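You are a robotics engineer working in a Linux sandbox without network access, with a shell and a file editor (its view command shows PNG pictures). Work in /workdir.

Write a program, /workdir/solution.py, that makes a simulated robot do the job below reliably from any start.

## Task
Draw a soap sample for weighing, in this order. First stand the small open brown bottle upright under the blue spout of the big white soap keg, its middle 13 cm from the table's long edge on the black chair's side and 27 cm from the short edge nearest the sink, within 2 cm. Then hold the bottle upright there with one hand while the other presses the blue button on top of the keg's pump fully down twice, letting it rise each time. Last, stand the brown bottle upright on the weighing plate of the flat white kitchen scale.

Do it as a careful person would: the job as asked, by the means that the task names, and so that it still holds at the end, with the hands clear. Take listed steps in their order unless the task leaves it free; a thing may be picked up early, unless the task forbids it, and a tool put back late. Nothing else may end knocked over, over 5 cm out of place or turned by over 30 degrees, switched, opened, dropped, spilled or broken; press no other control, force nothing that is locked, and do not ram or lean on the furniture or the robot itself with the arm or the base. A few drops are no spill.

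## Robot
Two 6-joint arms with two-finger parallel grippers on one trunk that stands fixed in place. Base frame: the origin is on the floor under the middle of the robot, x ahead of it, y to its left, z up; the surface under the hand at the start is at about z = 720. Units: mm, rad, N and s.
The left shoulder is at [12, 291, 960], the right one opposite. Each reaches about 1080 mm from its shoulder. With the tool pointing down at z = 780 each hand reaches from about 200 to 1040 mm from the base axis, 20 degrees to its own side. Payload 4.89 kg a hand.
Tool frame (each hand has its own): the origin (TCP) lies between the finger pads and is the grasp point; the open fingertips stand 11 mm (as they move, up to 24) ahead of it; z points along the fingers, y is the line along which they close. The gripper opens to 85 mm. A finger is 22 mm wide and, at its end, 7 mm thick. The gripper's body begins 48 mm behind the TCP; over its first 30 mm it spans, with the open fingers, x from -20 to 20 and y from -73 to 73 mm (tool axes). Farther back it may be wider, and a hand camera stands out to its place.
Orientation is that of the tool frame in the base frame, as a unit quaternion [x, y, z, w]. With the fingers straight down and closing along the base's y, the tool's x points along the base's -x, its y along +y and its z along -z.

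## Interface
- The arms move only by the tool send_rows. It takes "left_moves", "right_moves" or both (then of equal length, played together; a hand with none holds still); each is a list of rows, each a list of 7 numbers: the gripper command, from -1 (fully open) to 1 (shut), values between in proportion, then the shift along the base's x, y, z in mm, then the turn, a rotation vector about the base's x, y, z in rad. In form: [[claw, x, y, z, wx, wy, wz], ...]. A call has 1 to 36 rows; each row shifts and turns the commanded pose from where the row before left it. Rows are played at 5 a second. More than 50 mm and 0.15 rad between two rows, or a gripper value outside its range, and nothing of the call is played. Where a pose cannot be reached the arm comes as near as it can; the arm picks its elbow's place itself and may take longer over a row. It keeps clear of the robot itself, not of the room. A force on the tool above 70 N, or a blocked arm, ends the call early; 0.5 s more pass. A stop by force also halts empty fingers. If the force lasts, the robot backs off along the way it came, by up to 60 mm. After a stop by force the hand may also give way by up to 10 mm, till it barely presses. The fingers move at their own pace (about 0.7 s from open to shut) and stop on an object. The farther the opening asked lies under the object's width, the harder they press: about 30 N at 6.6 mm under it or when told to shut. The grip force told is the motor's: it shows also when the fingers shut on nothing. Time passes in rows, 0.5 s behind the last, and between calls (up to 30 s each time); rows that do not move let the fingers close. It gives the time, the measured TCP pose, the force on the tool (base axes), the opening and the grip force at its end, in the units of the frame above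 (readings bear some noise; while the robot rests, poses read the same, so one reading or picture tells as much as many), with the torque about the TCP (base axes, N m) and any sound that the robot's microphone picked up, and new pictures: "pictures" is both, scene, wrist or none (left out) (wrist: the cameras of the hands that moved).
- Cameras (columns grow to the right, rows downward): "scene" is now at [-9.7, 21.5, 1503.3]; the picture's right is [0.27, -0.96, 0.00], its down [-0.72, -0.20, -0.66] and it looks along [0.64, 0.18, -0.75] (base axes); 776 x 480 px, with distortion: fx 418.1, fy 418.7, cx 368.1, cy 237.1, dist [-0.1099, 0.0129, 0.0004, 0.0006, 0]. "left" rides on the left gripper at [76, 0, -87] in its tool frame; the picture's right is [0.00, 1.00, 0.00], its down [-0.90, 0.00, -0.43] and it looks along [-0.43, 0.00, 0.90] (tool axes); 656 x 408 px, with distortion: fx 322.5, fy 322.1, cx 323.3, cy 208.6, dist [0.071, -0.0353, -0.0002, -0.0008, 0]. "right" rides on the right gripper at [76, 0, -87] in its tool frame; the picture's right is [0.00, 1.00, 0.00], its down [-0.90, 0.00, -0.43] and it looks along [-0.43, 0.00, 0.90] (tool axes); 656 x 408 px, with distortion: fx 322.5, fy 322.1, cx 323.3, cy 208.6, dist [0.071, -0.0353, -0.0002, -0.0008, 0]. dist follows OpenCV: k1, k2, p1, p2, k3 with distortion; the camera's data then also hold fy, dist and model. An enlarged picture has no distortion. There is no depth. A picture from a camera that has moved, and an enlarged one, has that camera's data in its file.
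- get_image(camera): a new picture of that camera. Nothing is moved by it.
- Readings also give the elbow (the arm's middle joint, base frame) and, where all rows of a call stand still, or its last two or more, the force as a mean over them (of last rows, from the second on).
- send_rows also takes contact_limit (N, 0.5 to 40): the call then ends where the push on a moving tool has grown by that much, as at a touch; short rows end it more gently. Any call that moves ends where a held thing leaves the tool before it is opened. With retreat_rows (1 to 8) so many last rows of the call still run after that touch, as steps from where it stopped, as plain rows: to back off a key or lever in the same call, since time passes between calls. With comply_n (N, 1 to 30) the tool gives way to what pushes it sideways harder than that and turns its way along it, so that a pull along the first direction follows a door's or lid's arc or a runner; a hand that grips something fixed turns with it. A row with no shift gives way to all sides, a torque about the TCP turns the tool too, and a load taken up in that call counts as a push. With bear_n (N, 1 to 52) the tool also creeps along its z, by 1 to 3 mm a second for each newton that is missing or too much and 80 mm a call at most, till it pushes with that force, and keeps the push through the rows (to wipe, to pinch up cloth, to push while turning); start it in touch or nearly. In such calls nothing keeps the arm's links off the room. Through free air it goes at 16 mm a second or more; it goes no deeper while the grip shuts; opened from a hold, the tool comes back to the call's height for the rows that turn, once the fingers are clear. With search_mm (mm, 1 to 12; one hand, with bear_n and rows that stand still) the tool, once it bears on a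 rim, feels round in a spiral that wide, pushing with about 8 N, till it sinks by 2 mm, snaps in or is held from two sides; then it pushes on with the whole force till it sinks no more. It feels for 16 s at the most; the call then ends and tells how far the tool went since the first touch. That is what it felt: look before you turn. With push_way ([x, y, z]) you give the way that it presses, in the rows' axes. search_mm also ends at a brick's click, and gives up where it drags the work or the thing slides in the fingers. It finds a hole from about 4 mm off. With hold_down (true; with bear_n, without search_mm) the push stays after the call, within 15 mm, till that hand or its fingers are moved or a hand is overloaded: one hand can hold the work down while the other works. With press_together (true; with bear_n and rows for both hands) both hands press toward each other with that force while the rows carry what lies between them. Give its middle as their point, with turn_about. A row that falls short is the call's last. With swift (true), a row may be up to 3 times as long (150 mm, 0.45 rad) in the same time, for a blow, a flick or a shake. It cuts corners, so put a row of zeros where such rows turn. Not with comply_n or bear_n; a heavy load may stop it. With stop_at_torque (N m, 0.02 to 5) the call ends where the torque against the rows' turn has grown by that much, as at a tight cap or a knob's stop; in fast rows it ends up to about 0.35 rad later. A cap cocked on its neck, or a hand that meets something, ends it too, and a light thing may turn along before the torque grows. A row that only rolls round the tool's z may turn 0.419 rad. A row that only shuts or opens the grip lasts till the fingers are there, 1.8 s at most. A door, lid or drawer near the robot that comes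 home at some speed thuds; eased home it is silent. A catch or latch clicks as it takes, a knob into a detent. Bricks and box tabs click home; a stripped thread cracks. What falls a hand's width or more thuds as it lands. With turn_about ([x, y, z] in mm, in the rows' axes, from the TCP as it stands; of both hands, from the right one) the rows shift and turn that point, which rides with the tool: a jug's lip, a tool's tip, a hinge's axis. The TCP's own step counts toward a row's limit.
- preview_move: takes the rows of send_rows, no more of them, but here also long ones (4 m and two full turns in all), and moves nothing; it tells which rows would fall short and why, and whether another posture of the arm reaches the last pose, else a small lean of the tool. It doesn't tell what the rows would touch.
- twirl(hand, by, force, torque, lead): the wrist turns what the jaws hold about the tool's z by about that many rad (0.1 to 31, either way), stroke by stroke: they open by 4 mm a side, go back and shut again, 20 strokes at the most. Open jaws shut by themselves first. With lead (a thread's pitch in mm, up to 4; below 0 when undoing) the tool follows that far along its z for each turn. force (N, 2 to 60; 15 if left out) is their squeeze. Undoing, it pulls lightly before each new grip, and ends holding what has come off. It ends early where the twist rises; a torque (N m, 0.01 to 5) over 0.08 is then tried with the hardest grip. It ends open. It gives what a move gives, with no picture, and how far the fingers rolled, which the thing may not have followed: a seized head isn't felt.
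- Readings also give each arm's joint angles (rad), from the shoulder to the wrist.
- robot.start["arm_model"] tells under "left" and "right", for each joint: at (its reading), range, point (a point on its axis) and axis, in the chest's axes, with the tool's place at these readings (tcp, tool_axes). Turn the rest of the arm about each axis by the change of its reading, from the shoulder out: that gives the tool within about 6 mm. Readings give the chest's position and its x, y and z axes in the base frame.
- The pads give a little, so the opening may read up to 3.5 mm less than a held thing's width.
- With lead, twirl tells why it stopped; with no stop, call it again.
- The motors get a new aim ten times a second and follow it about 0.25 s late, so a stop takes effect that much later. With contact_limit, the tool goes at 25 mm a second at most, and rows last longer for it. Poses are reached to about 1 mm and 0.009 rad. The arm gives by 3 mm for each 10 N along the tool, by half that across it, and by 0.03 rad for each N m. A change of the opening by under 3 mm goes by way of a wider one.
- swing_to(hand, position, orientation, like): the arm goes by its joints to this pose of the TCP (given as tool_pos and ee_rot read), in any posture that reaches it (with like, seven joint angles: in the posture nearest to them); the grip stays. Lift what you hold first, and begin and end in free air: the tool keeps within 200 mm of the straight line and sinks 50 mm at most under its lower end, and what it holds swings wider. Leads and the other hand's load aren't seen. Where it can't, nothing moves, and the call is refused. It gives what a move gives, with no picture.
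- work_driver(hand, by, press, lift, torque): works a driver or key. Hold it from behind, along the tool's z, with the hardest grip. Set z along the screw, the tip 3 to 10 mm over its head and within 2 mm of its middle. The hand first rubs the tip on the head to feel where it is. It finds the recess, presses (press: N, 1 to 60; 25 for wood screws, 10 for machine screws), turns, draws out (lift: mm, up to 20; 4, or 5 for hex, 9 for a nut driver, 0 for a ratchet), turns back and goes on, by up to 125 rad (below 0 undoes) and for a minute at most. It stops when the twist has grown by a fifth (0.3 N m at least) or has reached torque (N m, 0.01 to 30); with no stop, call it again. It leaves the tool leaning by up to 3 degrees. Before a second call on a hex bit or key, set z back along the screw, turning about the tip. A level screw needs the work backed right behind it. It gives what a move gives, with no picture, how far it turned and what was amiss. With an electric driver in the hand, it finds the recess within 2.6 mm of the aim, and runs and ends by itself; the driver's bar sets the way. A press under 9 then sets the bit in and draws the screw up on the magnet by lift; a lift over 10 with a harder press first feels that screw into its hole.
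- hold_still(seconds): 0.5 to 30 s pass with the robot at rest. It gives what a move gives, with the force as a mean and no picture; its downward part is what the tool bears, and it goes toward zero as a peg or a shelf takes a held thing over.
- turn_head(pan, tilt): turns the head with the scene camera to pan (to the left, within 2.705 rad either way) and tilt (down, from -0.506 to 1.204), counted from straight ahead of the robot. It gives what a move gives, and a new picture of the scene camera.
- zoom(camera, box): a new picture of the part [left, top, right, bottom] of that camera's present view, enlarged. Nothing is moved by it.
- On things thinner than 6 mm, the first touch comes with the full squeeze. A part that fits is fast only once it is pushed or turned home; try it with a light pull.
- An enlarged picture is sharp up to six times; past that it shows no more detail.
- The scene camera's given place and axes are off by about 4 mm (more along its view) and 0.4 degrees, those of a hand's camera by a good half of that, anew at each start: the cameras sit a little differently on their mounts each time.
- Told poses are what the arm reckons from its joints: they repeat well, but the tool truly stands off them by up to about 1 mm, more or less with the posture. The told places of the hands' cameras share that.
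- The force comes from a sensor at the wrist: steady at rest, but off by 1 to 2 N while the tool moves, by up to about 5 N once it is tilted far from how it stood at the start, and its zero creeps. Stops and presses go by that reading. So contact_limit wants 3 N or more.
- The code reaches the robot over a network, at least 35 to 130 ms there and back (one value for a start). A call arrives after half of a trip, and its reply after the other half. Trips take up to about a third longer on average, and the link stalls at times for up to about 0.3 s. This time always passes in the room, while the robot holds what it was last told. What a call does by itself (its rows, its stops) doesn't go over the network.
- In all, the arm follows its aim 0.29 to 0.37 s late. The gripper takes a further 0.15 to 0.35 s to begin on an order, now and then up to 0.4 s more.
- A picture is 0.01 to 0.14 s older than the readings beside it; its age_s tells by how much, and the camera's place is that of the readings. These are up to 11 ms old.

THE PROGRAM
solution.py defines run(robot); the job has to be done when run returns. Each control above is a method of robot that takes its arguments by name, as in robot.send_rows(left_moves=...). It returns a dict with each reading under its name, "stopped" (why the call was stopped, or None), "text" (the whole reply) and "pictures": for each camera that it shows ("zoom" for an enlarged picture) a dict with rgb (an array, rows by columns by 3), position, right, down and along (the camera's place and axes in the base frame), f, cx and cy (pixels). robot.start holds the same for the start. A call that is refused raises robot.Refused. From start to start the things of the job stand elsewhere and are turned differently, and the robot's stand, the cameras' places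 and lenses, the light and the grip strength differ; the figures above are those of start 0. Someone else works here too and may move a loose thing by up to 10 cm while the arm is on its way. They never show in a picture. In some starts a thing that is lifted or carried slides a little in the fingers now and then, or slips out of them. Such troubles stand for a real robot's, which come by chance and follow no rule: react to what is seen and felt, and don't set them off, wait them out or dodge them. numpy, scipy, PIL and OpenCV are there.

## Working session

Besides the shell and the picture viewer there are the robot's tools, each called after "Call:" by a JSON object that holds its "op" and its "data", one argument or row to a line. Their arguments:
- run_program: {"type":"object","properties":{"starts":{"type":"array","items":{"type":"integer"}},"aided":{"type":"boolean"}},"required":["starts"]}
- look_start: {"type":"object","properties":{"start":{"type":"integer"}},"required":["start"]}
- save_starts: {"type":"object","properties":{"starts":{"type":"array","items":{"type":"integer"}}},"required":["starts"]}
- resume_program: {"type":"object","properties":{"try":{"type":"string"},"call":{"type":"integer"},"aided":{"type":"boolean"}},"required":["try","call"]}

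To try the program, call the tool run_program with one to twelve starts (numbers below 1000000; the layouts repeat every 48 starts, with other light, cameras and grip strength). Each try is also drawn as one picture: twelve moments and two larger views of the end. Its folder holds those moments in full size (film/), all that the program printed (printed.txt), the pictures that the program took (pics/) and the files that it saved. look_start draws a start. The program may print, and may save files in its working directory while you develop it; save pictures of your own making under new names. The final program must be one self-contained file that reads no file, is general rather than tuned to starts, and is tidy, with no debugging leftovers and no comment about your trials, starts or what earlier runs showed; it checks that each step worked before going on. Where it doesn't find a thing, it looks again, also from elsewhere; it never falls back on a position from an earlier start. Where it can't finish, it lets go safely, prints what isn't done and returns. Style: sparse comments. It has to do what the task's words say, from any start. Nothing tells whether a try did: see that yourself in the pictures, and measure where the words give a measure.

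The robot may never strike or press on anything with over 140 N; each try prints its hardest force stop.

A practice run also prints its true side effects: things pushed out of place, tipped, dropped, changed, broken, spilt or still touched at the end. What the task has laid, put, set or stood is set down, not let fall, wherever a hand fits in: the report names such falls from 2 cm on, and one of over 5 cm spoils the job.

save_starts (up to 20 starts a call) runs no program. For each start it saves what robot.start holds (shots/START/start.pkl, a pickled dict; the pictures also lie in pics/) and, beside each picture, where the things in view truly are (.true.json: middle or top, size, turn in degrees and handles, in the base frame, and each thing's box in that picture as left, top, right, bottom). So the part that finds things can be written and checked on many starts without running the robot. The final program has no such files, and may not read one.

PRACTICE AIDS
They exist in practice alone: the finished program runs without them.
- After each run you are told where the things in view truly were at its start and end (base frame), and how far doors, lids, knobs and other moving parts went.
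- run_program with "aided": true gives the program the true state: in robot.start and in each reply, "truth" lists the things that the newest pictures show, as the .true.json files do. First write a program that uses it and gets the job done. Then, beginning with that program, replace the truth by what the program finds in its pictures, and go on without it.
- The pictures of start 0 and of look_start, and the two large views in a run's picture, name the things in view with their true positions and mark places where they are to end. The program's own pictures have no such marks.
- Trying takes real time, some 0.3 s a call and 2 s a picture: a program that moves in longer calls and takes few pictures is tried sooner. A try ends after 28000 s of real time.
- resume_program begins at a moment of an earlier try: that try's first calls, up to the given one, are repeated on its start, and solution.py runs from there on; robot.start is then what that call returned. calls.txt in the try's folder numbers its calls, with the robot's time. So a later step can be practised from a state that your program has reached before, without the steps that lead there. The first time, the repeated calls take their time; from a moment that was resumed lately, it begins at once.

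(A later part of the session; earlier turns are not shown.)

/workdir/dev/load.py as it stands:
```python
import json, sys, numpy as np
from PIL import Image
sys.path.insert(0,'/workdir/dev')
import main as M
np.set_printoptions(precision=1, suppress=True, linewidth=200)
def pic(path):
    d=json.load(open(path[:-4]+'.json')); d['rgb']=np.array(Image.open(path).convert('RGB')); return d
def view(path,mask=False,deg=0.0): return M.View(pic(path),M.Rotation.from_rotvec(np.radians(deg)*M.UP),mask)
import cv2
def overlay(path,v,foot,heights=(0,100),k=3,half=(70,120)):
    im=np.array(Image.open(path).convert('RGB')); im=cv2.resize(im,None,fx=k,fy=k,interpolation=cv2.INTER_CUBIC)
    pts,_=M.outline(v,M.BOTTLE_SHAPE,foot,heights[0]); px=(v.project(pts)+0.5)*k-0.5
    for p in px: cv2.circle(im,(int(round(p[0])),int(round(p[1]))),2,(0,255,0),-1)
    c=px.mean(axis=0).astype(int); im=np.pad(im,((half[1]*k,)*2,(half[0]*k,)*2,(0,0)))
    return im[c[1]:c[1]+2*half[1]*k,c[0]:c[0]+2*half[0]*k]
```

```bash
cd /workdir && cmp solution.py dev/main_v7.py && echo same && ls -d runs/04[67]_* | wc -l && cat dev/displays.py && cat dev/test_clear.py && ls runs/046_start7201 runs/046_start7201/pics | head -80
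```

```text
same
24
import sys,glob
sys.path.insert(0,'/workdir/dev')
from load import *
from PIL import ImageDraw
tiles=[]
for d in sys.argv[1:]:
    n=int(d.split('start')[1]); deg={22:-45,29:45}.get(n%48,0)
    fs=[f for f in sorted(glob.glob(d+'/pics/*.png')) if 'left' in f or 'right' in f][-2:]
    best=None
    for f in fs[::-1]:
        for dg in (deg,45,-45):
            v=view(f,True,dg); s=M.find_scale(v)
            if s and best is None: best=(f,v,s)
            if best: break
        if best: break
    if not best: print(d,'no scale'); continue
    f,v,s=best; c=v.project(s.middle)
    im=Image.open(f).convert('RGB').crop((int(c[0]-80),int(c[1]-90),int(c[0]+80),int(c[1]+90))).rotate(180).resize((240,270),Image.LANCZOS)
    ImageDraw.Draw(im).text((2,2),str(n),fill=(255,0,0)); tiles.append(im)
W=min(6,len(tiles)); out=Image.new('RGB',(240*W,270*((len(tiles)+W-1)//W)))
for i,t in enumerate(tiles): out.paste(t,(240*(i%W),270*(i//W)))
out.save('dev/m1.png')
import glob,re,sys,pickle
sys.path.insert(0,'/workdir/dev')
from load import *
st=pickle.load(open('/workdir/shots/22/start.pkl','rb'))
things={f'clear{i}{j}':(x,420+72*j,104,11) for i,x in enumerate((-307,-228)) for j in range(3)}
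things['jug']=(30,350,144,65); things['funnel']=(float(sys.argv[1]),float(sys.argv[2]),float(sys.argv[3]),5)
for i,(x,y) in enumerate(((-290,-120),(-290,-200),(-215,-190))): things[f'cap{i}']=(x,y,107,13)
for d in sys.argv[4:]:
    n=int(d.split('start')[1]); deg={22:-45,29:45,39:-45}.get(n%48,0); hand='right' if deg<0 else 'left'
    fr=M.Rotation.from_rotvec(np.radians(deg)*M.UP)
    arm=M.Arm(st['arm_model'][hand],st['chest position'],fr)
    tr=open(d+'/trace.txt').read(); a=np.radians(float(re.search(r'frame (\S+)',tr)[1]))
    F=np.array(re.search(r'refine_keg -> None keg\(\[.*?\],\[(.*?)\]',tr)[1].split(),float); F=fr.inv().apply(M.Rotation.from_rotvec(a*M.UP).apply(F))
    best={}
    for j in sorted(glob.glob(d+f'/pics/*_{hand}.json')):
        c=json.load(open(j)); A=fr.inv().apply([c[k] for k in('right','down','along')])
        T=np.array([[0,1,0],[-.9026,0,-.4305],[-.4305,0,.9026]]); turn=M.Rotation.from_matrix(A.T@T)
        tcp=fr.inv().apply(c['position'])-turn.apply([76,0,-87])
        for s,(p,r) in enumerate(list(arm.spheres(tcp,turn))[-5:]):
            r=63 if s==4 else r
            for k,(x,y,h,R) in things.items():
                room=np.hypot(max(M.apart(p,F+[x,y,0])-R,0),max(p[2]-720-h,0))-r
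                if room<best.get(k,(25,))[0]: best[k]=(round(room),s,j.split('/')[-1][:3])
    if best: print(f'L{n%48}',n,best)
runs/046_start7201:
calls.txt
film
film.png
pics
printed.txt
solution.py

runs/046_start7201/pics:
000_left.json
000_left.png
000_right.json
000_right.png
000_scene.json
000_scene.png
002_scene.json
002_scene.png
003_scene.json
003_scene.png
006_right.json
006_right.png
009_right.json
009_right.png
011_left.json
011_left.png
014_left.json
014_left.png
016_left.json
016_left.png
019_left.json
019_left.png
023_left.json
023_left.png
025_left.json
025_left.png
027_left.json
027_left.png
030_left.json
030_left.png
032_left.json
032_left.png
034_left.json
034_left.png
037_left.json
037_left.png
039_left.json
039_left.png
046_left.json
046_left.png
047_right.json
047_right.png
048_zoom.json
048_zoom.png
049_zoom.json
049_zoom.png
051_left.json
051_left.png
055_left.json
055_left.png
057_left.json
057_left.png
060_left.json
060_left.png
066_left.json
066_left.png
067_right.json
067_right.png
068_zoom.json
068_zoom.png
069_zoom.json
069_zoom.png
072_left.json
072_left.png
076_left.json
076_left.png
077_zoom.json
077_zoom.png
078_left.json
078_left.png
080_right.json
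```

```bash
cd /workdir && wc -l solution.py && sed -n 1,420p solution.py
```

```text
1149 solution.py
"""Draw a soap sample: stand the bottle under the spout, pump twice, stand it on the scale."""
from collections import namedtuple
from itertools import combinations, product

import cv2
import numpy as np
from scipy import ndimage, sparse
from scipy.sparse.csgraph import dijkstra
from scipy.spatial.transform import Rotation

# Lengths are in mm; heights count from the table top.
TABLE_Z = 720.0
UP = np.array([0.0, 0.0, 1.0])
AREA = np.array([[150.0, -500.0], [1150.0, 750.0]])
SPOT_FROM_EDGES, SPOT_TOLERANCE = np.array([130.0, 270.0]), 20.0

BOTTLE_RADIUS, BOTTLE_HEIGHT = 20.0, 100.0
KEG_RADIUS, KEG_SHOULDER, COLLAR_WIDTH, COLLAR_HEIGHT = 90.0, 215.0, 60.0, 243.0
BUTTON_RADIUS, BUTTON_MIDDLE, BUTTON_TOP, PUMP_STROKE = 25.0, 326.0, 335.0, 40.0
SPOUT_RADIUS, SPOUT_REACH, SPOUT_ARM, SPOUT_TIP = 5.2, 150.0, 260.0, 135.0
SCALE_HALF, SCALE_HEIGHT, PLATE_OFFSET = np.array([110.0, 85.0]), 18.0, 18.0
KEY_OFFSET = np.array([86.0, 55.0])
CAPPED_RADIUS, CAPPED_HEIGHT, LOW_HEIGHT = 20.0, 108.0, 34.0
# Round shapes as convex parts, each a list of (radius, height).
BOTTLE_SHAPE = [[(18, 0), (20, 6), (20, 67), (13, 80), (9, 84)], [(9, 82), (9, BOTTLE_HEIGHT)]]
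BUTTON_SHAPE = [[(20, 317), (24, 322), (24, 330), (17, 336), (4, 338)]]

SIDE_TILT, TOP_TILT = np.radians([45.0, 12.0])
GRIP_HEIGHTS, GRIP_DEPTH = {SIDE_TILT: 45.0, TOP_TILT: 62.0}, 2.0
LOOK_BACK, LOOK_RISE, LAST_LOOK = 130.0, 80.0, 60.0
CARRY_LIFT, LEG_LENGTH = 17.0, 45.0
RIM_OUTER, RIM_MIDDLE, RIM_INNER = 38.0, 8.0, -28.0
SPOUT_APPROACH, SPOUT_SIDE_LOOK = np.radians([132.0, 80.0])
COLLAR_APPROACHES = np.radians(np.arange(20.0, 91.0, 5.0))
COLLAR_TILT, COLLAR_WAY_IN, KEG_PLAY = np.radians([50.0, 40.0, 6.0])
COLLAR_BACK, TRAVEL_HEIGHT = 90.0, 410.0
PRESS_TILTS, PRESS_POINT = np.radians(np.arange(28.0, 77.0, 3.0)), np.array([11.0, 0.0, 24.0])
OPEN, AJAR, SHUT = -1.0, -0.75, 1.0
# Spheres (x, y, z, radius) in tool axes that cover fingers, body, wrist and camera.
HAND_SPHERES = np.array(
    [(0, side * y, z, r) for side in (-1, 1)
     for y, z, r in ((40, 8, 13), (40, -10, 13), (46, -28, 18), (52, -50, 20), (52, -75, 20))]
    + [(0, 0, -z, 41) for z in (115, 155, 200, 242, 270)]
    + [(0, 0, -75, 30), (79, 0, -101, 20), (55, 0, -113, 12), (-38, 0, -106, 24)], float)


def unit(v):
    return v / np.linalg.norm(v, axis=-1, keepdims=True)


def level(angle):
    return np.stack([np.cos(angle), np.sin(angle), np.zeros_like(angle)], axis=-1)


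def heading(v):
    return np.arctan2(v[..., 1], v[..., 0])


def at_height(point, height):
    return np.array([point[0], point[1], TABLE_Z + height])


def apart(a, b):
    return np.linalg.norm((a - b)[..., :2], axis=-1)


def span(half, step):
    return np.arange(-round(half / step), round(half / step) + 1) * step


def sheet(origin, first, a, second, b):
    return origin + a[:, None, None] * first + b[None, :, None] * second


def table_grid(step, height=0.0):
    xs, ys = (np.arange(lo, hi + 1, step) for lo, hi in AREA.T)
    return sheet((TABLE_Z + height) * UP, level(0.0), xs, level(np.pi / 2), ys)


class Keg(namedtuple("Keg", "button tip")):
    """The pump's button and the spout's opening; the angle points from one to the other."""

    @classmethod
    def with_spout(cls, tip, angle):
        return cls(at_height(tip - SPOUT_REACH * level(angle), BUTTON_MIDDLE), at_height(tip, SPOUT_TIP))

    @property
    def angle(self):
        return heading(self.tip - self.button)

    def azimuth(self, arm, offset):
        """The direction this far off the spout's, for a hand that comes from the arm's side."""
        return self.angle - offset * np.sign((arm.shoulder - self.button) @ level(self.angle + np.pi / 2))


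class Scale(namedtuple("Scale", "middle angle")):
    """The scale's top face; its angle points from the display to the plate."""

    @property
    def plate(self):
        return self.middle + PLATE_OFFSET * level(self.angle)

    @property
    def key(self):
        return self.middle - KEY_OFFSET @ level(self.angle + np.array([0.0, np.pi / 2]))

    def outside(self, points):
        """Level distance from the outline, negative within it."""
        axes = level(self.angle + np.array([0.0, np.pi / 2]))
        over = np.abs((points - self.middle) @ axes.T) - SCALE_HALF
        return np.linalg.norm(np.maximum(over, 0), axis=-1) + np.minimum(over.max(axis=-1), 0)

    def beyond(self, points, gap):
        """Whether the points lie this far past the side away from the keg, and not before the front."""
        along, left = ((points - self.middle) @ level(self.angle + turn) for turn in (0.0, np.pi / 2))
        return (left > SCALE_HALF[1] + gap) & (along > -SCALE_HALF[0])


class View:
    """A white-balanced picture that can be sampled at points given in this frame."""

    def __init__(self, picture, frame, open_fingers=False):
        self.position = frame.inv().apply(picture["position"])
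        self.axes = frame.inv().apply([picture[k] for k in ("right", "down", "along")])
        self.focal = np.array([picture["f"], picture.get("fy", picture["f"])])
        self.centre = np.array([picture["cx"], picture["cy"]])
        self.dist = np.asarray(picture.get("dist", np.zeros(5)), float)
        rgb = cv2.GaussianBlur(np.asarray(picture["rgb"], np.float32), (0, 0), 0.7)
        grey = rgb.mean(axis=2)
        low, high = np.percentile(grey, [70, 95])
        rgb /= np.maximum(np.median(rgb[(grey >= low) & (grey <= high)], axis=0), 1)
        if open_fingers:
            rows, cols = np.indices(grey.shape)
            x, y = (cols - self.centre[0]) / self.focal[0], (rows - self.centre[1]) / self.focal[1]
            rgb[(y > 0.11) & (np.abs(x) > 0.23) & (y > 0.62 * np.abs(x) - 0.22)] = np.nan
        self.rgb = rgb
        self.value = rgb.max(axis=2)
        self.blue = (rgb[..., 2] - rgb[..., 0]) / (self.value + 0.1)

    def project(self, points):
        local = (points - self.position) @ self.axes.T
        depth = np.maximum(local[..., 2], 1.0)
        x, y = local[..., 0] / depth, local[..., 1] / depth
        k1, k2, p1, p2, k3 = self.dist
        r2 = np.minimum(x * x + y * y, 2.5)
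        gain = 1 + r2 * (k1 + r2 * (k2 + r2 * k3)) + 2 * (p1 * y + p2 * x)
        return np.stack([x * gain + p2 * r2, y * gain + p1 * r2], axis=-1) * self.focal + self.centre

    def sample(self, image, points):
        """The image at these points, NaN where they are not seen."""
        pixels = self.project(points)
        return ndimage.map_coordinates(image, [pixels[..., 1], pixels[..., 0]], order=1, cval=np.nan)

    def sideways(self, points):
        return level(heading(points - self.position) + np.pi / 2)


def triangulate(views, points):
    """The place nearest to the lines of sight through these points, and the step from it to each line."""
    sights = np.array(points) - [view.position for view in views]
    across = np.eye(3) - np.einsum("vi,vj->vij", unit(sights), unit(sights))
    weighted = across / (400.0 ** 2 + np.sum(sights ** 2, axis=1))[:, None, None]
    place = np.linalg.solve(weighted.sum(axis=0), np.einsum("vij,vj->i", weighted, points))
    return place, np.einsum("vij,vj->vi", across, points - place)


def peak(scores):
    return np.unravel_index(np.argmax(scores), scores.shape)


def find_buttons(view):
    """Round blue patches of the button's size, as points at the button's height."""
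    grid = table_grid(2.0, BUTTON_MIDDLE)
    blue = ndimage.binary_fill_holes(view.sample(view.blue, grid) > 0.3)
    labels, count = ndimage.label(ndimage.binary_opening(blue, iterations=2))
    found = []
    for label in range(1, count + 1):
        patch = grid[labels == label]
        middle = patch.mean(axis=0)
        width = np.ptp(patch @ view.sideways(middle))
        if abs(width - 2 * BUTTON_RADIUS) < 10 and apart(patch, middle).max() < 2.2 * BUTTON_RADIUS:
            found.append(middle)
    return found


def find_keg(view):
    """A blue button with a blue spout that reaches out below it and bends down."""
    ways = level(np.radians(np.arange(0.0, 360.0, 1.5)))[:, None]
    out = np.r_[np.linspace(45, SPOUT_REACH - 25, 8), np.full(8, SPOUT_REACH)][:, None]
    height = np.r_[np.full(8, SPOUT_ARM), np.linspace(SPOUT_TIP + 10, SPOUT_ARM - 25, 8)][:, None]
    blue, distances = view.blue > 0.3, ndimage.distance_transform_edt
    best, best_score = None, 0.75
    for button in find_buttons(view):
        pixel = np.linalg.norm(button - view.position) / view.focal[0]
        thin = blue & (pixel * distances(pixel * distances(blue) < 13) > 19)
        tubes = at_height(button, 0) + out * ways + height * UP
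        scores = np.nan_to_num(np.exp(-(view.sample(pixel * distances(~thin), tubes) / 8) ** 2)).mean(axis=1)
        way = unit(ways[scores > scores.max() - 0.02].mean(axis=(0, 1)))
        if scores.max() > best_score:
            best, best_score = Keg(button, at_height(button + SPOUT_REACH * way, SPOUT_TIP)), scores.max()
    return best


def find_tip(view, guess):
    """A point on the line of sight to the middle of the spout's opening, the lower end of a long blue tube."""
    step = 0.25
    across, rise = span(40, step), span(60, step) + 15
    side = view.sideways(guess)
    blue = np.nan_to_num(view.sample(view.blue, sheet(guess, UP, rise, side, across)))
    bar = np.sign(SPOUT_RADIUS - np.abs(span(2 * SPOUT_RADIUS, step))) * step ** 2 / (2 * SPOUT_RADIUS)
    lengths = ndimage.convolve1d((blue > 0.25).sum(axis=0, dtype=float), bar) * (np.abs(across) < 30)
    column = np.argmax(lengths)
    if lengths[column] < 20:
        return None
    tube = blue > 0.42 * np.median(blue[blue[:, column] > 0.25, column])
    tube &= np.abs(across - across[column]) < 2 * SPOUT_RADIUS
    stretches = ndimage.find_objects(ndimage.label(tube[:, column])[0])
    end = max((rows for rows, in stretches), key=lambda rows: rows.stop - rows.start).start
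    rim = SPOUT_RADIUS * abs(view.position[2] - guess[2]) / apart(view.position, guess)
    tube = tube[end + round((rim + 3) / step):end + round((rim + 15) / step)]
    slim = np.logical_and.accumulate(np.abs(tube.sum(axis=1) * step - 2 * SPOUT_RADIUS) < 4)
    if end == 0 or slim.sum() * step < 4:
        return None
    return guess + (rise[end] + rim) * UP + across[np.nonzero(tube[slim])[1]].mean() * side


def outline(view, shape, foot, lowest):
    """Points on an upright shape's silhouette from this height up, with their outward normals."""
    ring = level(np.linspace(0, 2 * np.pi, 48, endpoint=False))
    hulls = []
    for profile in shape:
        solid = np.concatenate([foot + radius * ring + height * UP for radius, height in profile])
        pixels = view.project(solid).astype(np.float32)
        order = cv2.convexHull(pixels, returnPoints=False).ravel()
        hulls.append((solid[np.r_[order, order[0]]], pixels[order]))
    points, normals = [], []
    for loop, own in hulls:
        way = np.r_[0, np.cumsum(np.linalg.norm(np.diff(loop, axis=0), axis=1))]
        rim = np.stack([np.interp(np.arange(0, way[-1], 2.5), way, c) for c in loop.T], axis=1)
        normal = unit(np.cross(np.gradient(rim, axis=0), rim - view.position))
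        normal *= np.sign(np.sum(normal * (rim - rim.mean(axis=0))))
        keep = rim[:, 2] - foot[2] > lowest - 0.1
        for _, other in hulls:
            if other is not own:
                keep &= [cv2.pointPolygonTest(other, tuple(p), False) < 0 for p in view.project(rim)]
        points.append(rim[keep])
        normals.append(normal[keep])
    return np.concatenate(points), np.concatenate(normals)


def fit_shape(view, image, shape, foot, ways, lowest=0.0):
    """Shift a shape that is dark in the image by up to each way; give its foot and the share of outline seen."""
    pixel = np.linalg.norm(foot + shape[0][0][1] * UP - view.position) / view.focal[0]
    for half, count, gap in ((1.0, 13, 3.0), (0.25, 9, 1.5), (0.08, 9, 0.7), (0.02, 5, 0.7)):
        points, normals = outline(view, shape, foot, lowest)
        shifts = np.array(list(product(np.linspace(-half, half, count), repeat=len(ways)))) @ ways
        edge, offset = shifts[:, None] + points, max(gap, pixel) * normals
        inner, outer = (np.minimum(view.sample(image, edge + s * offset), 0.8) for s in (-1, 1))
        foot = foot + shifts[np.argmax(np.nansum(outer - inner, axis=1))]
    points, normals = outline(view, shape, foot, lowest)
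    inner, outer = (view.sample(image, points + s * max(2.0, 1.5 * pixel) * normals) for s in (-1, 1))
    return foot, np.mean((inner < 0.5) & (outer > 1.3 * inner + 0.03))


def bottle_guesses(view, height, near):
    """Places where something dark of the bottle's size stands, after the place where it is expected."""
    grid = table_grid(4.0, height)
    side, front = view.sideways(grid), level(heading(view.position - grid))
    dark = np.clip((0.6 - view.value) / 0.25, 0, 1)
    inside = [(14, 0, 6), (0, 0, 45), (0, 0, 75), (0, 0, 93), (0, -13, 25), (0, 13, 25), (0, -13, 58), (0, 13, 58)]
    beside = [(32, 0, 0), (0, -28, 25), (0, 28, 25), (0, -28, 58), (0, 28, 58), (0, -22, 96), (0, 22, 96)]
    scores = np.zeros(grid.shape[:2])
    for probes, sign in ((inside, 1), (beside, -1)):
        for ahead, out, up in probes:
            darkness = view.sample(dark, grid + ahead * front + out * side + up * UP)
            scores += sign / len(probes) * np.nan_to_num(darkness)
    if near is not None:
        scores[apart(grid, near) > 140] = 0
        yield at_height(near, height)
    for _ in range(4):
        if scores.max() > 0.45:
            guess = grid[peak(scores)]
            scores[apart(grid, guess) < 45] = 0
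            yield guess


def find_bottle(view, height=0.0, near=None):
    """The foot of the brown bottle standing at this height, or None, and how well it fits."""
    best, best_fit = None, 0.65
    for guess in bottle_guesses(view, height, near):
        # A camera that looks along the table needs some play in height for its mounting error.
        flatness = apart(guess, view.position) / np.linalg.norm(guess + 45.0 * UP - view.position)
        foot, fit = fit_shape(view, view.value, BOTTLE_SHAPE, guess, np.diag([18.0, 18.0, 6.0 * flatness ** 4]))
        body = sheet(foot, UP, np.linspace(15, 65, 11), view.sideways(foot), span(12, 3))
        red, green, blue = (np.median(np.nan_to_num(view.sample(view.rgb[..., c], body))) for c in range(3))
        if fit > best_fit and 1.1 * max(green, blue) < red < 0.5:
            best, best_fit = at_height(foot, height), fit
    return best, best_fit


def find_scale(view):
    """Match a light slab with a shaded rim, a display and a dark key."""
    step = 2.5
    grid = table_grid(step, SCALE_HEIGHT)
    plan = view.sample(view.rgb[..., 0], grid)
    seen = ~np.isnan(plan)
    plan = np.log(np.clip(np.nan_to_num(plan, nan=1.0), 0.2, None))
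    detail = np.clip(plan - ndimage.gaussian_filter(plan, 14 / step), -0.08, 0.08) * seen
    window = sheet(0.0, level(0.0), span(150, step), level(np.pi / 2), span(150, step))

    def match(angle):
        along, left = window @ level(angle), window @ level(angle + np.pi / 2)
        model = Scale(np.zeros(3), angle)
        outside, key = model.outside(window), apart(window, model.key)
        display = np.maximum(np.abs(along + KEY_OFFSET[0]) - 13, np.abs(left) - 31)
        kernel = np.zeros(outside.shape, np.float32)
        for light, shade, weight in (((outside > -9) & (outside < -2), (outside > 1) & (outside < 8), 0.5),
                                     ((key > 13) & (key < 19), key < 8, 0.25),
                                     ((display > 2) & (display < 8), display < -1, 0.25)):
            kernel += weight * (light / light.sum() - shade / shade.sum())
        scores = cv2.filter2D(detail.astype(np.float32), -1, kernel, borderType=cv2.BORDER_CONSTANT)
        return scores.max() / 0.16, angle, peak(scores)

    _, angle, _ = max(match(a) for a in np.radians(np.arange(-180.0, 180.0, 6.0)))
    score, angle, cell = max(match(a) for a in angle + np.radians(span(4, 1.0)))
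    return Scale(grid[cell], angle) if score > 0.45 else None


def edge_distances(views, point):
    """How far the point lies from the table's far edge and from its right edge."""
    depths, angles = np.arange(50.0, 400.0, 2.0), np.radians(span(20, 1.0))
    steps = np.zeros((len(angles), 2, len(depths)))
    for i, angle in enumerate(angles):
        far, right = level(angle), level(angle - np.pi / 2)
        for j, (out, along) in enumerate(((far, -right), (right, -far))):
            lines = sheet(at_height(point, 0), out, depths, along, np.arange(0.0, 450.0, 6.0))
            for view in views:
                inner, outer = (view.sample(view.value, lines + s * out) for s in (-3, 3))
                steps[i, j] += np.nansum(np.clip(inner - outer, -0.3, 0.3), axis=1)
    return depths[steps[np.argmax(steps.max(axis=2).sum(axis=1))].argmax(axis=1)]


def label_pattern(view):
    shade = np.log(view.rgb.mean(axis=2) + 0.1)
    return np.clip(cv2.GaussianBlur(shade, (0, 0), 2.5) - cv2.GaussianBlur(shade, (0, 0), 7), -0.1, 0.1)


def label_shift(gripped, now, foot):
    """How far the held bottle has moved between two pictures of the hand; foot is its place in the first."""
    front = foot + BOTTLE_RADIUS * level(heading(gripped.position - foot))
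    corners = sheet(front, UP, np.array([8.0, 58.0]), gripped.sideways(foot), np.array([-14.0, 14.0]))
    pixels = gripped.project(corners).reshape(-1, 2)
    left, top = np.maximum(pixels.min(axis=0), 0).astype(int)
    right, bottom = np.minimum(pixels.max(axis=0), np.subtract(gripped.value.shape[::-1], 12)).astype(int)
    scores = cv2.matchTemplate(label_pattern(now)[:, left - 12:right + 12],
                               label_pattern(gripped)[top:bottom, left:right], cv2.TM_CCOEFF_NORMED)
    return abs(peak(scores)[0] - top) * np.ptp(corners[..., 2]) / np.ptp(pixels[:, 1]), scores.max()


def find_clutter(views, step):
    """A height map of the red-capped bottles and of the low green, yellow and orange things."""
    grid = table_grid(step)
    nearest = np.full((2, *grid.shape[:2]), np.inf)
    found = np.zeros(nearest.shape, bool)
    for view in views:
        red, green, blue = np.moveaxis(view.rgb, 2, 0)
        caps = (red > 0.4) & (red > 2 * green) & (red > 1.8 * blue)
        low = (green > 0.3) & ((green > 1.25 * blue) | (green > 1.3 * red) & (green > blue))
        caps, low = (np.where(np.isnan(red), np.nan, mask) for mask in (caps, low))
        seen = np.array([view.sample(caps, grid + (CAPPED_HEIGHT - 10) * UP),
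                         np.minimum(*(view.sample(low, grid + h * UP) for h in (15.0, LOW_HEIGHT - 5)))])
        distance = np.where(np.isnan(seen), np.inf, apart(grid, view.position))
        found = np.where(distance < nearest, seen > 0.5, found)
        nearest = np.minimum(distance, nearest)
    caps, low = (ndimage.binary_opening(ndimage.binary_closing(mask)) for mask in found)
    heights = LOW_HEIGHT * low
    labels, count = ndimage.label(caps)
    for label in range(1, count + 1):
        heights[apart(grid, grid[labels == label].mean(axis=0)) < CAPPED_RADIUS] = CAPPED_HEIGHT
    return heights


def attitude(azimuth, tilt):
    """The tool leaning from straight down toward this azimuth, its camera underneath."""
    return Rotation.from_euler("ZY", [azimuth, np.pi - tilt])


def grip_pose(foot, azimuth, tilt=SIDE_TILT, back=0.0, rise=0.0):
    turn = attitude(azimuth, tilt)
    return foot + (GRIP_HEIGHTS[tilt] + rise) * UP - turn.apply([0, 0, GRIP_DEPTH + back]), turn


def collar_pose(keg, approach, back=0.0):
    way_in, turn = (attitude(keg.angle - approach, tilt) for tilt in (COLLAR_WAY_IN, COLLAR_TILT))
    return at_height(keg.button, COLLAR_HEIGHT) - back * way_in.apply(UP), turn


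class Arm:
    """Where an arm's hand, wrist and forearm end lie for a pose of its tool."""

    SPARE_LENGTH = 12.0
    # How near the wrist can come to the shoulder's axis, by its height.
    CRAMPED = [260.0, 398.0, 460.0], [285.0, 249.0, 210.0]

    def __init__(self, model, chest, frame):
        points, axes = np.array(model["point"]), np.array(model["axis"])
        tcp, along = np.array(model["tcp"]), np.array(model["tool_axes"][2])
        self.shoulder = frame.inv().apply(points[0] + chest)
        self.tool_length = (tcp - points[5]) @ along
        wrist = tcp - self.tool_length * along
        self.link = np.linalg.norm(wrist - points[5])
        self.offset = (wrist - points[0]) @ axes[1]
        self.length = np.linalg.norm(np.cross(np.diff(points[2:5], axis=0), axes[1]), axis=1).sum()

    def wrist(self, tcp, turn):
        """The wrist's place, the link behind it and the step from there across to the forearm."""
        along = turn.apply(UP)
        wrist = tcp - self.tool_length * along
        sine = np.clip(self.offset / apart(wrist, self.shoulder), -1, 1)
        normal = level(heading(wrist - self.shoulder) - np.arcsin(sine) + np.pi / 2)
```

```bash
cd /workdir && sed -n 420,800p solution.py
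```

```text
        normal = level(heading(wrist - self.shoulder) - np.arcsin(sine) + np.pi / 2)
        return wrist, self.link * unit(np.cross(normal, along)), -self.offset * normal

    def reaches(self, tcp, turn):
        return np.linalg.norm(sum(self.wrist(tcp, turn)) - self.shoulder) < self.length - self.SPARE_LENGTH

    def elbow_room(self, tcp, turn):
        wrist = tcp - self.tool_length * turn.apply(UP)
        return apart(wrist, self.shoulder) - np.interp(wrist[..., 2] - TABLE_Z, *self.CRAMPED)

    def eased(self, tcp, turn):
        """The pose, moved out or in where the arm cannot fold or stretch so far."""
        out = level(heading(tcp - self.shoulder))
        while self.elbow_room(tcp, turn) > 0 and not self.reaches(tcp, turn):
            tcp = tcp - 5 * out
        return tcp - min(self.elbow_room(tcp, turn), 0) * out, turn

    def backed_off(self, foot, azimuth, tilt, back, rise):
        """The pose this far back from a grip, more steeply over it where the arm cannot fold so far."""
        tcp, turn = grip_pose(foot, azimuth, tilt, back, rise)
        while self.elbow_room(tcp, turn) < 0 and (foot - tcp) @ level(azimuth) > 5:
            tcp = tcp + 3 * level(azimuth)
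        return tcp, turn

    def spheres(self, tcp, turn):
        for *centre, radius in HAND_SPHERES:
            yield tcp + turn.apply(centre), radius
        wrist, link, across = self.wrist(tcp, turn)
        for share in (0.6, 1.0, 1.28):
            yield wrist + share * link, 42.0
        for share, radius in ((0.5, 46.0), (1.0, 64.0)):
            yield wrist + link + share * across, radius


class Room:
    """The free space over the table, and ways through it for the hand with the bottle."""

    STEP = 6.0

    def __init__(self, views, keg, scale, arm, alone):
        self.scale, self.arm = scale, arm
        self.azimuths = np.radians(np.arange(-135.0, 136.0 if alone else 46.0, 7.5))
        grid = table_grid(self.STEP)
        # Clear bottles hardly show in pictures, so the table beyond the scale counts as full of them.
        heights = np.maximum(find_clutter(views, self.STEP), CAPPED_HEIGHT * scale.beyond(grid, 60.0))
        from_keg = apart(grid, keg.button)
        top = np.interp(from_keg, [30, 31, KEG_RADIUS], [BUTTON_TOP, SPOUT_ARM, KEG_SHOULDER])
        heights = np.where(from_keg < KEG_RADIUS, top, heights)
        heights[apart(grid, scale.key) < 14] = SCALE_HEIGHT + 4
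        self.floor_room = self.STEP * ndimage.distance_transform_edt(heights == 0)[..., None]
        heights = np.maximum(heights, SCALE_HEIGHT * (scale.outside(grid) < 0))
        solid = np.arange(0.0, 400.0, self.STEP) <= heights[..., None]
        solid[heights == 0] = False
        bend = at_height(keg.tip, SPOUT_ARM)
        spout = np.r_[np.linspace(keg.tip, bend, 40), np.linspace(bend, at_height(keg.button, SPOUT_ARM), 40)]
        for way in level(np.arange(4) * np.pi / 2):
            solid[tuple(np.rint(self.cells(spout + SPOUT_RADIUS * way)).astype(int))] = True
        self.air_room = self.STEP * ndimage.distance_transform_edt(~solid)

    def cells(self, points):
        return np.moveaxis(np.atleast_2d(points) - at_height(AREA[0], 0), -1, 0) / self.STEP

    def room(self, distances, points):
        return ndimage.map_coordinates(distances, self.cells(points), order=1, mode="nearest")

    def hand_room(self, tcp, turn):
        rooms = [self.room(self.air_room, centre) - radius for centre, radius in self.arm.spheres(tcp, turn)]
        return np.minimum(np.min(rooms, axis=0), self.arm.elbow_room(tcp, turn))

    def strain(self, foot, azimuth):
        return np.abs(azimuth - heading(foot - self.arm.shoulder) + np.radians(15.0))

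    def grip_room(self, foot, azimuth, tilt):
        return min(self.hand_room(*grip_pose(foot, azimuth, tilt, back))[0] for back in np.linspace(0, LOOK_BACK, 6))

    def grip_azimuth(self, foot, tilt=SIDE_TILT, failed=()):
        def merit(azimuth):
            room = self.grip_room(foot, azimuth, tilt)
            tried = any(abs(azimuth - other) < 0.2 for other in failed)
            return 2.0 * min(room, 10.0) + 0.5 * min(room, 28.0) - 10.0 * self.strain(foot, azimuth) - 8.0 * tried

        return max(self.azimuths, key=merit)

    def best_grip(self, foot, failed):
        """Azimuth and tilt of a grip from the side, or from above where the bottle is hemmed in."""
        grips = [(self.grip_azimuth(foot, tilt, failed), tilt) for tilt in (SIDE_TILT, TOP_TILT)]
        return max(grips, key=lambda grip: min(self.grip_room(foot, *grip), 8.0))

    def first_open(self, places):
        rooms = np.minimum(self.room(self.floor_room, places), self.scale.outside(places))
        return places[np.argmax(np.minimum(rooms, 70.0))]

    def carry_height(self, points):
        return TABLE_Z + CARRY_LIFT + SCALE_HEIGHT * (self.scale.outside(points) < RIM_OUTER)

    def cheapest_path(self, start, goal, tilt):
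        """Rows of (x, y, azimuth) from start to goal that keep bottle and hand clear."""
        step, azimuths = 12.0, self.azimuths[::2]
        xs, ys = (np.arange(min(a, b) - 180, max(a, b) + 180, step) for a, b in zip(start[:2], goal[:2]))
        feet = sheet(0.0, level(0.0), xs, level(np.pi / 2), ys)
        feet[..., 2] = self.carry_height(feet)
        outside = self.scale.outside(feet)
        base = 1 + 3 * ((outside > RIM_INNER) & (outside < RIM_OUTER + step))
        base = base + np.maximum(BOTTLE_RADIUS + 35 - self.room(self.floor_room, feet), 0) ** 2 / 25
        cost = np.stack([base + np.maximum(25 - self.hand_room(*grip_pose(feet, a, tilt)), 0) ** 2 / 15
                         + self.strain(feet, a) for a in azimuths], axis=-1)
        nodes = np.stack(np.meshgrid(xs, ys, azimuths, indexing="ij"), axis=-1).reshape(-1, 3)
        index = np.arange(cost.size).reshape(cost.shape)
        padded = np.pad(index, 1, constant_values=-1)
        others = np.lib.stride_tricks.sliding_window_view(padded, (3, 3, 3)).reshape(-1, 27)[:, 14:]
        first, second = np.nonzero(others >= 0)[0], others[others >= 0]
        metric, cost = np.array([1.0, 1.0, 80.0]), cost.ravel()
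        weights = np.linalg.norm((nodes[first] - nodes[second]) * metric, axis=1) * (cost[first] + cost[second])
        graph = sparse.csr_matrix((weights, (first, second)), shape=(cost.size, cost.size))
        begin, end = (np.argmin(np.linalg.norm((nodes - p) * metric, axis=1)) for p in (start, goal))
        toward = dijkstra(graph, directed=False, indices=end, return_predecessors=True)[1]
        path = [begin]
        while path[-1] != end:
            path.append(toward[path[-1]])
        path = np.vstack([start, ndimage.uniform_filter1d(nodes[path], 3, axis=0)[1:-1], goal])
        way = np.r_[0, np.cumsum(np.linalg.norm(np.diff(path, axis=0) * metric, axis=1))]
        return np.stack([np.interp(np.linspace(0, way[-1], int(way[-1]) + 2), way, c) for c in path.T], axis=1)

    def route(self, foot, azimuth, tilt, goal, goal_azimuth):
        """Short legs (foot, azimuth), low over the table and stepping up at the scale's rim."""
        path = self.cheapest_path(np.r_[foot[:2], azimuth], np.r_[goal[:2], goal_azimuth], tilt)
        zones = np.digitize(self.scale.outside(path), [RIM_INNER, RIM_MIDDLE, RIM_OUTER])
        marks = np.unique(np.r_[0, np.flatnonzero(np.diff(zones)), len(path) - 1])
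        legs, height = [], foot[2]
        for first, last in zip(marks, marks[1:]):
            stops = np.linspace(first, last, int(np.ceil((last - first) / LEG_LENGTH)) + 1).astype(int)
            wanted = self.carry_height(path[last])
            for x, y, turn in path[stops[1:] if wanted == height else stops]:
                legs.append((np.array([x, y, wanted]), turn))
            height = wanted
        return legs


class Unfinished(Exception):
    """A step of the job cannot be completed."""


class Body:
    """The robot's moves and pictures, with its newest readings."""

    def __init__(self, robot):
        self.robot = robot
        self.state = dict(robot.start)
        self.claw = {"left": OPEN, "right": OPEN}
        self.head = self.frame = self.arms = None
        self.face(0.0)

    def face(self, angle):
        """From now on, places and moves are given in the base's axes turned left by this angle."""
        start = self.robot.start
        self.frame = Rotation.from_rotvec(angle * UP)
        self.arms = {hand: Arm(start["arm_model"][hand], start["chest position"], self.frame) for hand in self.claw}

    def position(self, hand):
        return self.frame.inv().apply(self.state[hand + "_tool_pos"])

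    def turn(self, hand):
        return self.frame.inv() * Rotation.from_quat(self.state[hand + "_ee_rot"])

    def opening(self, hand):
        return self.state[hand + "_gripper_width"]

    def play(self, changes, speed, settle=0, **options):
        """Shift and turn each hand evenly by its six numbers; true if nothing stopped it."""
        count = int(np.ceil(max(max(1, 5 * np.linalg.norm(c[:3]) / speed, np.linalg.norm(c[3:]) / 0.11)
                                for c in changes.values())))
        steps = {hand: self.frame.apply(change.reshape(2, 3)).ravel() / count for hand, change in changes.items()}
        rows = {hand + "_moves": [[self.claw[hand], *step.tolist()]] * count
                + [[self.claw[hand]] + [0.0] * 6] * settle for hand, step in steps.items()}
        for first in range(0, count + settle, 36):
            self.state.update(self.robot.send_rows(**{k: r[first:first + 36] for k, r in rows.items()}, **options))
            if self.state["stopped"]:
                return False
        return True

    def lack(self, hand, position, turn):
        return np.r_[position - self.position(hand), (turn * self.turn(hand).inv()).as_rotvec()]

    def move(self, poses, speed=200.0):
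        changes = {hand: self.lack(hand, *pose) for hand, pose in poses.items()}
        for settle in (1, 5):
            if not self.play(changes, speed, settle):
                break
            lacks = [self.lack(hand, *pose) for hand, pose in poses.items()]
            if all(np.linalg.norm(lack[:3]) < 8 and np.linalg.norm(lack[3:]) < 0.06 for lack in lacks):
                return
            changes = dict.fromkeys(poses, np.zeros(6))
        raise Unfinished(self.state["stopped"] or "a pose is out of reach")

    def creep(self, hand, pose):
        """Go slowly to the pose; false if something is touched on the way."""
        return self.play({hand: self.lack(hand, *pose)}, 25.0, settle=1, contact_limit=8.0)

    def climb(self, hand):
        rise = TABLE_Z + TRAVEL_HEIGHT - self.position(hand)[2]
        if rise > 10 and not self.shift(hand, rise * UP, 25.0, contact_limit=10.0):
            raise Unfinished(f"the {hand} hand is caught on something")

    def travel(self, hand, position, turn):
        """Go to the pose by a way above everything on the table."""
        self.climb(hand)
        for place in (at_height(position, TRAVEL_HEIGHT), position):
            self.move({hand: (place, turn)}, 150.0)

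    def shift(self, hand, offset, speed, **options):
        return self.play({hand: np.r_[offset, np.zeros(3)]}, speed, **options)

    def set_claw(self, hand, claw):
        self.claw[hand] = claw
        self.shift(hand, np.zeros(3), 1.0, settle=1)

    def release(self, hand, claw, width):
        for _ in range(3):
            self.set_claw(hand, claw)
            if self.opening(hand) > width + 20:
                return
        raise Unfinished("the fingers do not open")

    def hand_view(self, hand, mask=True):
        picture = self.robot.get_image(camera=hand)["pictures"][hand]
        return View(picture, self.frame, open_fingers=mask and self.claw[hand] != SHUT)

    def head_view(self, tilt):
        reply = self.robot.turn_head(pan=float(self.frame.as_rotvec()[2]), tilt=tilt)
        self.state.update(reply)
        self.head = View(reply["pictures"]["scene"], self.frame)
        return self.head

    def head_close_up(self, point, half_height):
        size = np.array(self.head.value.shape[::-1])
        half = half_height * self.head.focal[0] / np.linalg.norm(point - self.head.position) * size / size[1]
        middle = np.clip(self.head.project(point), half, size - 1 - half)
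        box = [int(v) for v in (*(middle - half), *(middle + half))]
        return View(self.robot.zoom(camera="scene", box=box)["pictures"]["zoom"], self.frame)


class Job:
    """The holder carries and holds the bottle, the presser works the pump, the watcher looks down on the keg."""

    def __init__(self, robot):
        self.body = Body(robot)
        self.holder, self.presser, self.watcher = "left", "right", None
        self.keg = self.keg_home = self.scale = self.room = None
        self.foot = self.azimuth = self.gripped = self.parked = self.stand_by = None
        self.tilt, self.keg_turned = SIDE_TILT, False

    # Looking

    def look_around(self):
        """Find the keg with the head, and face the table so that the spout points to the left."""
        body, down = self.body, attitude(0.0, 0.0)
        for spread, tilt in ((380, 0.85), (470, 0.75), (240, 0.8), (540, 0.7)):
            body.face(0.0)
            body.move({"left": (at_height([430, spread], 530), down), "right": (at_height([430, -spread], 530), down)})
            for pan in (0.0, -0.7, 0.7):
                body.face(pan)
                glimpse = find_keg(body.head_view(tilt))
                if glimpse and abs(glimpse.angle - np.pi / 2) < 1.0:
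                    body.face(pan + glimpse.angle - np.pi / 2)
                    view = body.head_view(tilt)
                    self.keg, self.scale = find_keg(view), find_scale(view)
                if self.keg:
                    return
        raise Unfinished("the keg was not found")

    def share_out(self):
        if not self.body.arms[self.holder].reaches(*grip_pose(*self.under_spout())):
            self.holder, self.presser = self.presser, self.holder
        self.watcher = self.presser
        self.parked = {self.presser: (self.body.position(self.presser), self.body.turn(self.presser))}
        self.stand_by = {self.presser: self.over_keg()}
        if apart(self.over_keg()[0], self.keg.button) > 260:
            self.watcher, self.stand_by = self.holder, self.parked

    def over_keg(self):
        arm = self.body.arms[self.watcher]
        azimuth = self.keg.azimuth(arm, np.pi / 2)
        place = self.keg.button + 40 * level(self.keg.angle) - 170 * level(azimuth)
        return arm.eased(at_height(place, 480), attitude(azimuth, 0.0))

    def over_table(self):
        place = self.scale.plate + [-90, -50, 0] if self.scale else self.keg.tip + [-280, 200, 0]
        return at_height(place, 420), attitude(0.0, 0.0)

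    def look_down(self, offset=0.0):
        """Pictures from over the keg and from over the table."""
        posts = [(hand, self.body.arms[hand].eased(position + offset, turn))
                 for hand, (position, turn) in ((self.watcher, self.over_keg()), (self.holder, self.over_table()))]
        views = []
        for hand, pose in posts:
            self.body.move({**dict(posts), hand: pose})
            views.append(self.body.hand_view(hand))
        return views

    def survey(self):
        """Look down till scale and bottle are seen, and map the clutter."""
        views, scale, foot = [], None, None
        for offset in ([0, 0, 0], [-150, 0, 60], [80, 0, 60], [-200, -100, 80], [-200, 120, 80]):
            pair = self.look_down(offset)
            views += pair
            scale = scale or find_scale(pair[1]) or find_scale(pair[0])
            if scale:
                self.scale = scale
                foot = self.spot_bottle(pair)
            if foot is not None:
                break
        else:
            raise Unfinished("no upright brown bottle was found" if scale else "the scale was not found")
        if len(views) > 2:
            views += self.look_down()
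        self.foot = foot
        self.room = Room(views + [self.body.head], self.keg, self.scale,
                         self.body.arms[self.holder], alone=self.watcher == self.holder)
        return views

    def spot_bottle(self, views, near=None):
        finds = []
        for view in views:
            foot, fit = find_bottle(view, 0.0, near)
            if foot is None or self.scale.outside(foot) < BOTTLE_RADIUS + 25:
                raised, raised_fit = find_bottle(view, SCALE_HEIGHT, near)
                if raised is not None and self.scale.outside(raised) < -5:
                    foot, fit = raised, raised_fit
            if foot is not None:
                finds.append((fit, foot))
        return max(finds, key=lambda find: find[0])[1] if finds else None

    def scale_in_place(self):
        scale = find_scale(self.body.hand_view(self.presser))
        if scale and 25 < apart(scale.plate, self.scale.plate) < 150:
            self.scale = scale
        return self.scale is self.room.scale

    def views_around(self, hand, position, turn):
        for offset in ([0, 0, 0], [-30, -30, 0], [-20, 40, 15], [-50, 0, 0]):
            self.body.move({hand: self.body.arms[hand].eased(position + offset, turn)})
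            yield self.body.hand_view(hand, mask=False)

    def refine_keg(self):
        if self.watcher != self.holder:
            self.body.move({self.holder: self.over_table(), self.watcher: self.over_keg()})
        self.body.climb(self.watcher)
        self.body.claw[self.watcher] = OPEN
        for view in self.views_around(self.watcher, *self.over_keg()):
            keg = find_keg(view)
            if keg and apart(keg.tip, self.keg.tip) < 70:
                self.keg = keg
                return
        raise Unfinished("the keg is not seen from close by")

    def risen_button(self):
        known = at_height(self.keg.button, 0)
        azimuth = heading(known - self.body.arms[self.presser].shoulder)
        lookout = at_height(known, BUTTON_TOP + 110) - (190 if self.keg_turned else 85) * level(azimuth)
        for view in self.views_around(self.presser, lookout, attitude(azimuth, PRESS_TILTS[0])):
            seen, fit = fit_shape(view, 0.8 - view.blue, BUTTON_SHAPE, known, 24 * np.eye(2, 3))
            if fit > 0.5 and apart(seen, known) < 18:
                return (seen + known) / 2
        raise Unfinished("the pump's button is not seen standing up")

    def spout_views(self):
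        body = self.body
        if self.watcher != self.holder:
            body.move({self.watcher: self.over_keg()})
            return [body.hand_view(self.holder), body.hand_view(self.watcher, mask=False), self.spout_close_up()]
        aside = self.keg.azimuth(body.arms[self.holder], SPOUT_SIDE_LOOK)
        views = []
        for azimuth, rise in ((aside, 100.0), (aside, 60.0), (self.azimuth, 40.0), (self.azimuth, 0.0)):
            body.move({self.holder: grip_pose(self.foot, azimuth, SIDE_TILT, LOOK_BACK, rise)}, 100.0)
            views.append(body.hand_view(self.holder))
        return views

    def measure_under_spout(self):
        """The level offset of the bottle's mouth from the spout, or None unless views from two sides agree on it."""
        seen = [(view, self.sight_mouth(view), find_tip(view, self.keg.tip)) for view in self.spout_views()]
        seen = [(view, mouth, tip) for view, mouth, tip in seen if mouth is not None and tip is not None]
```

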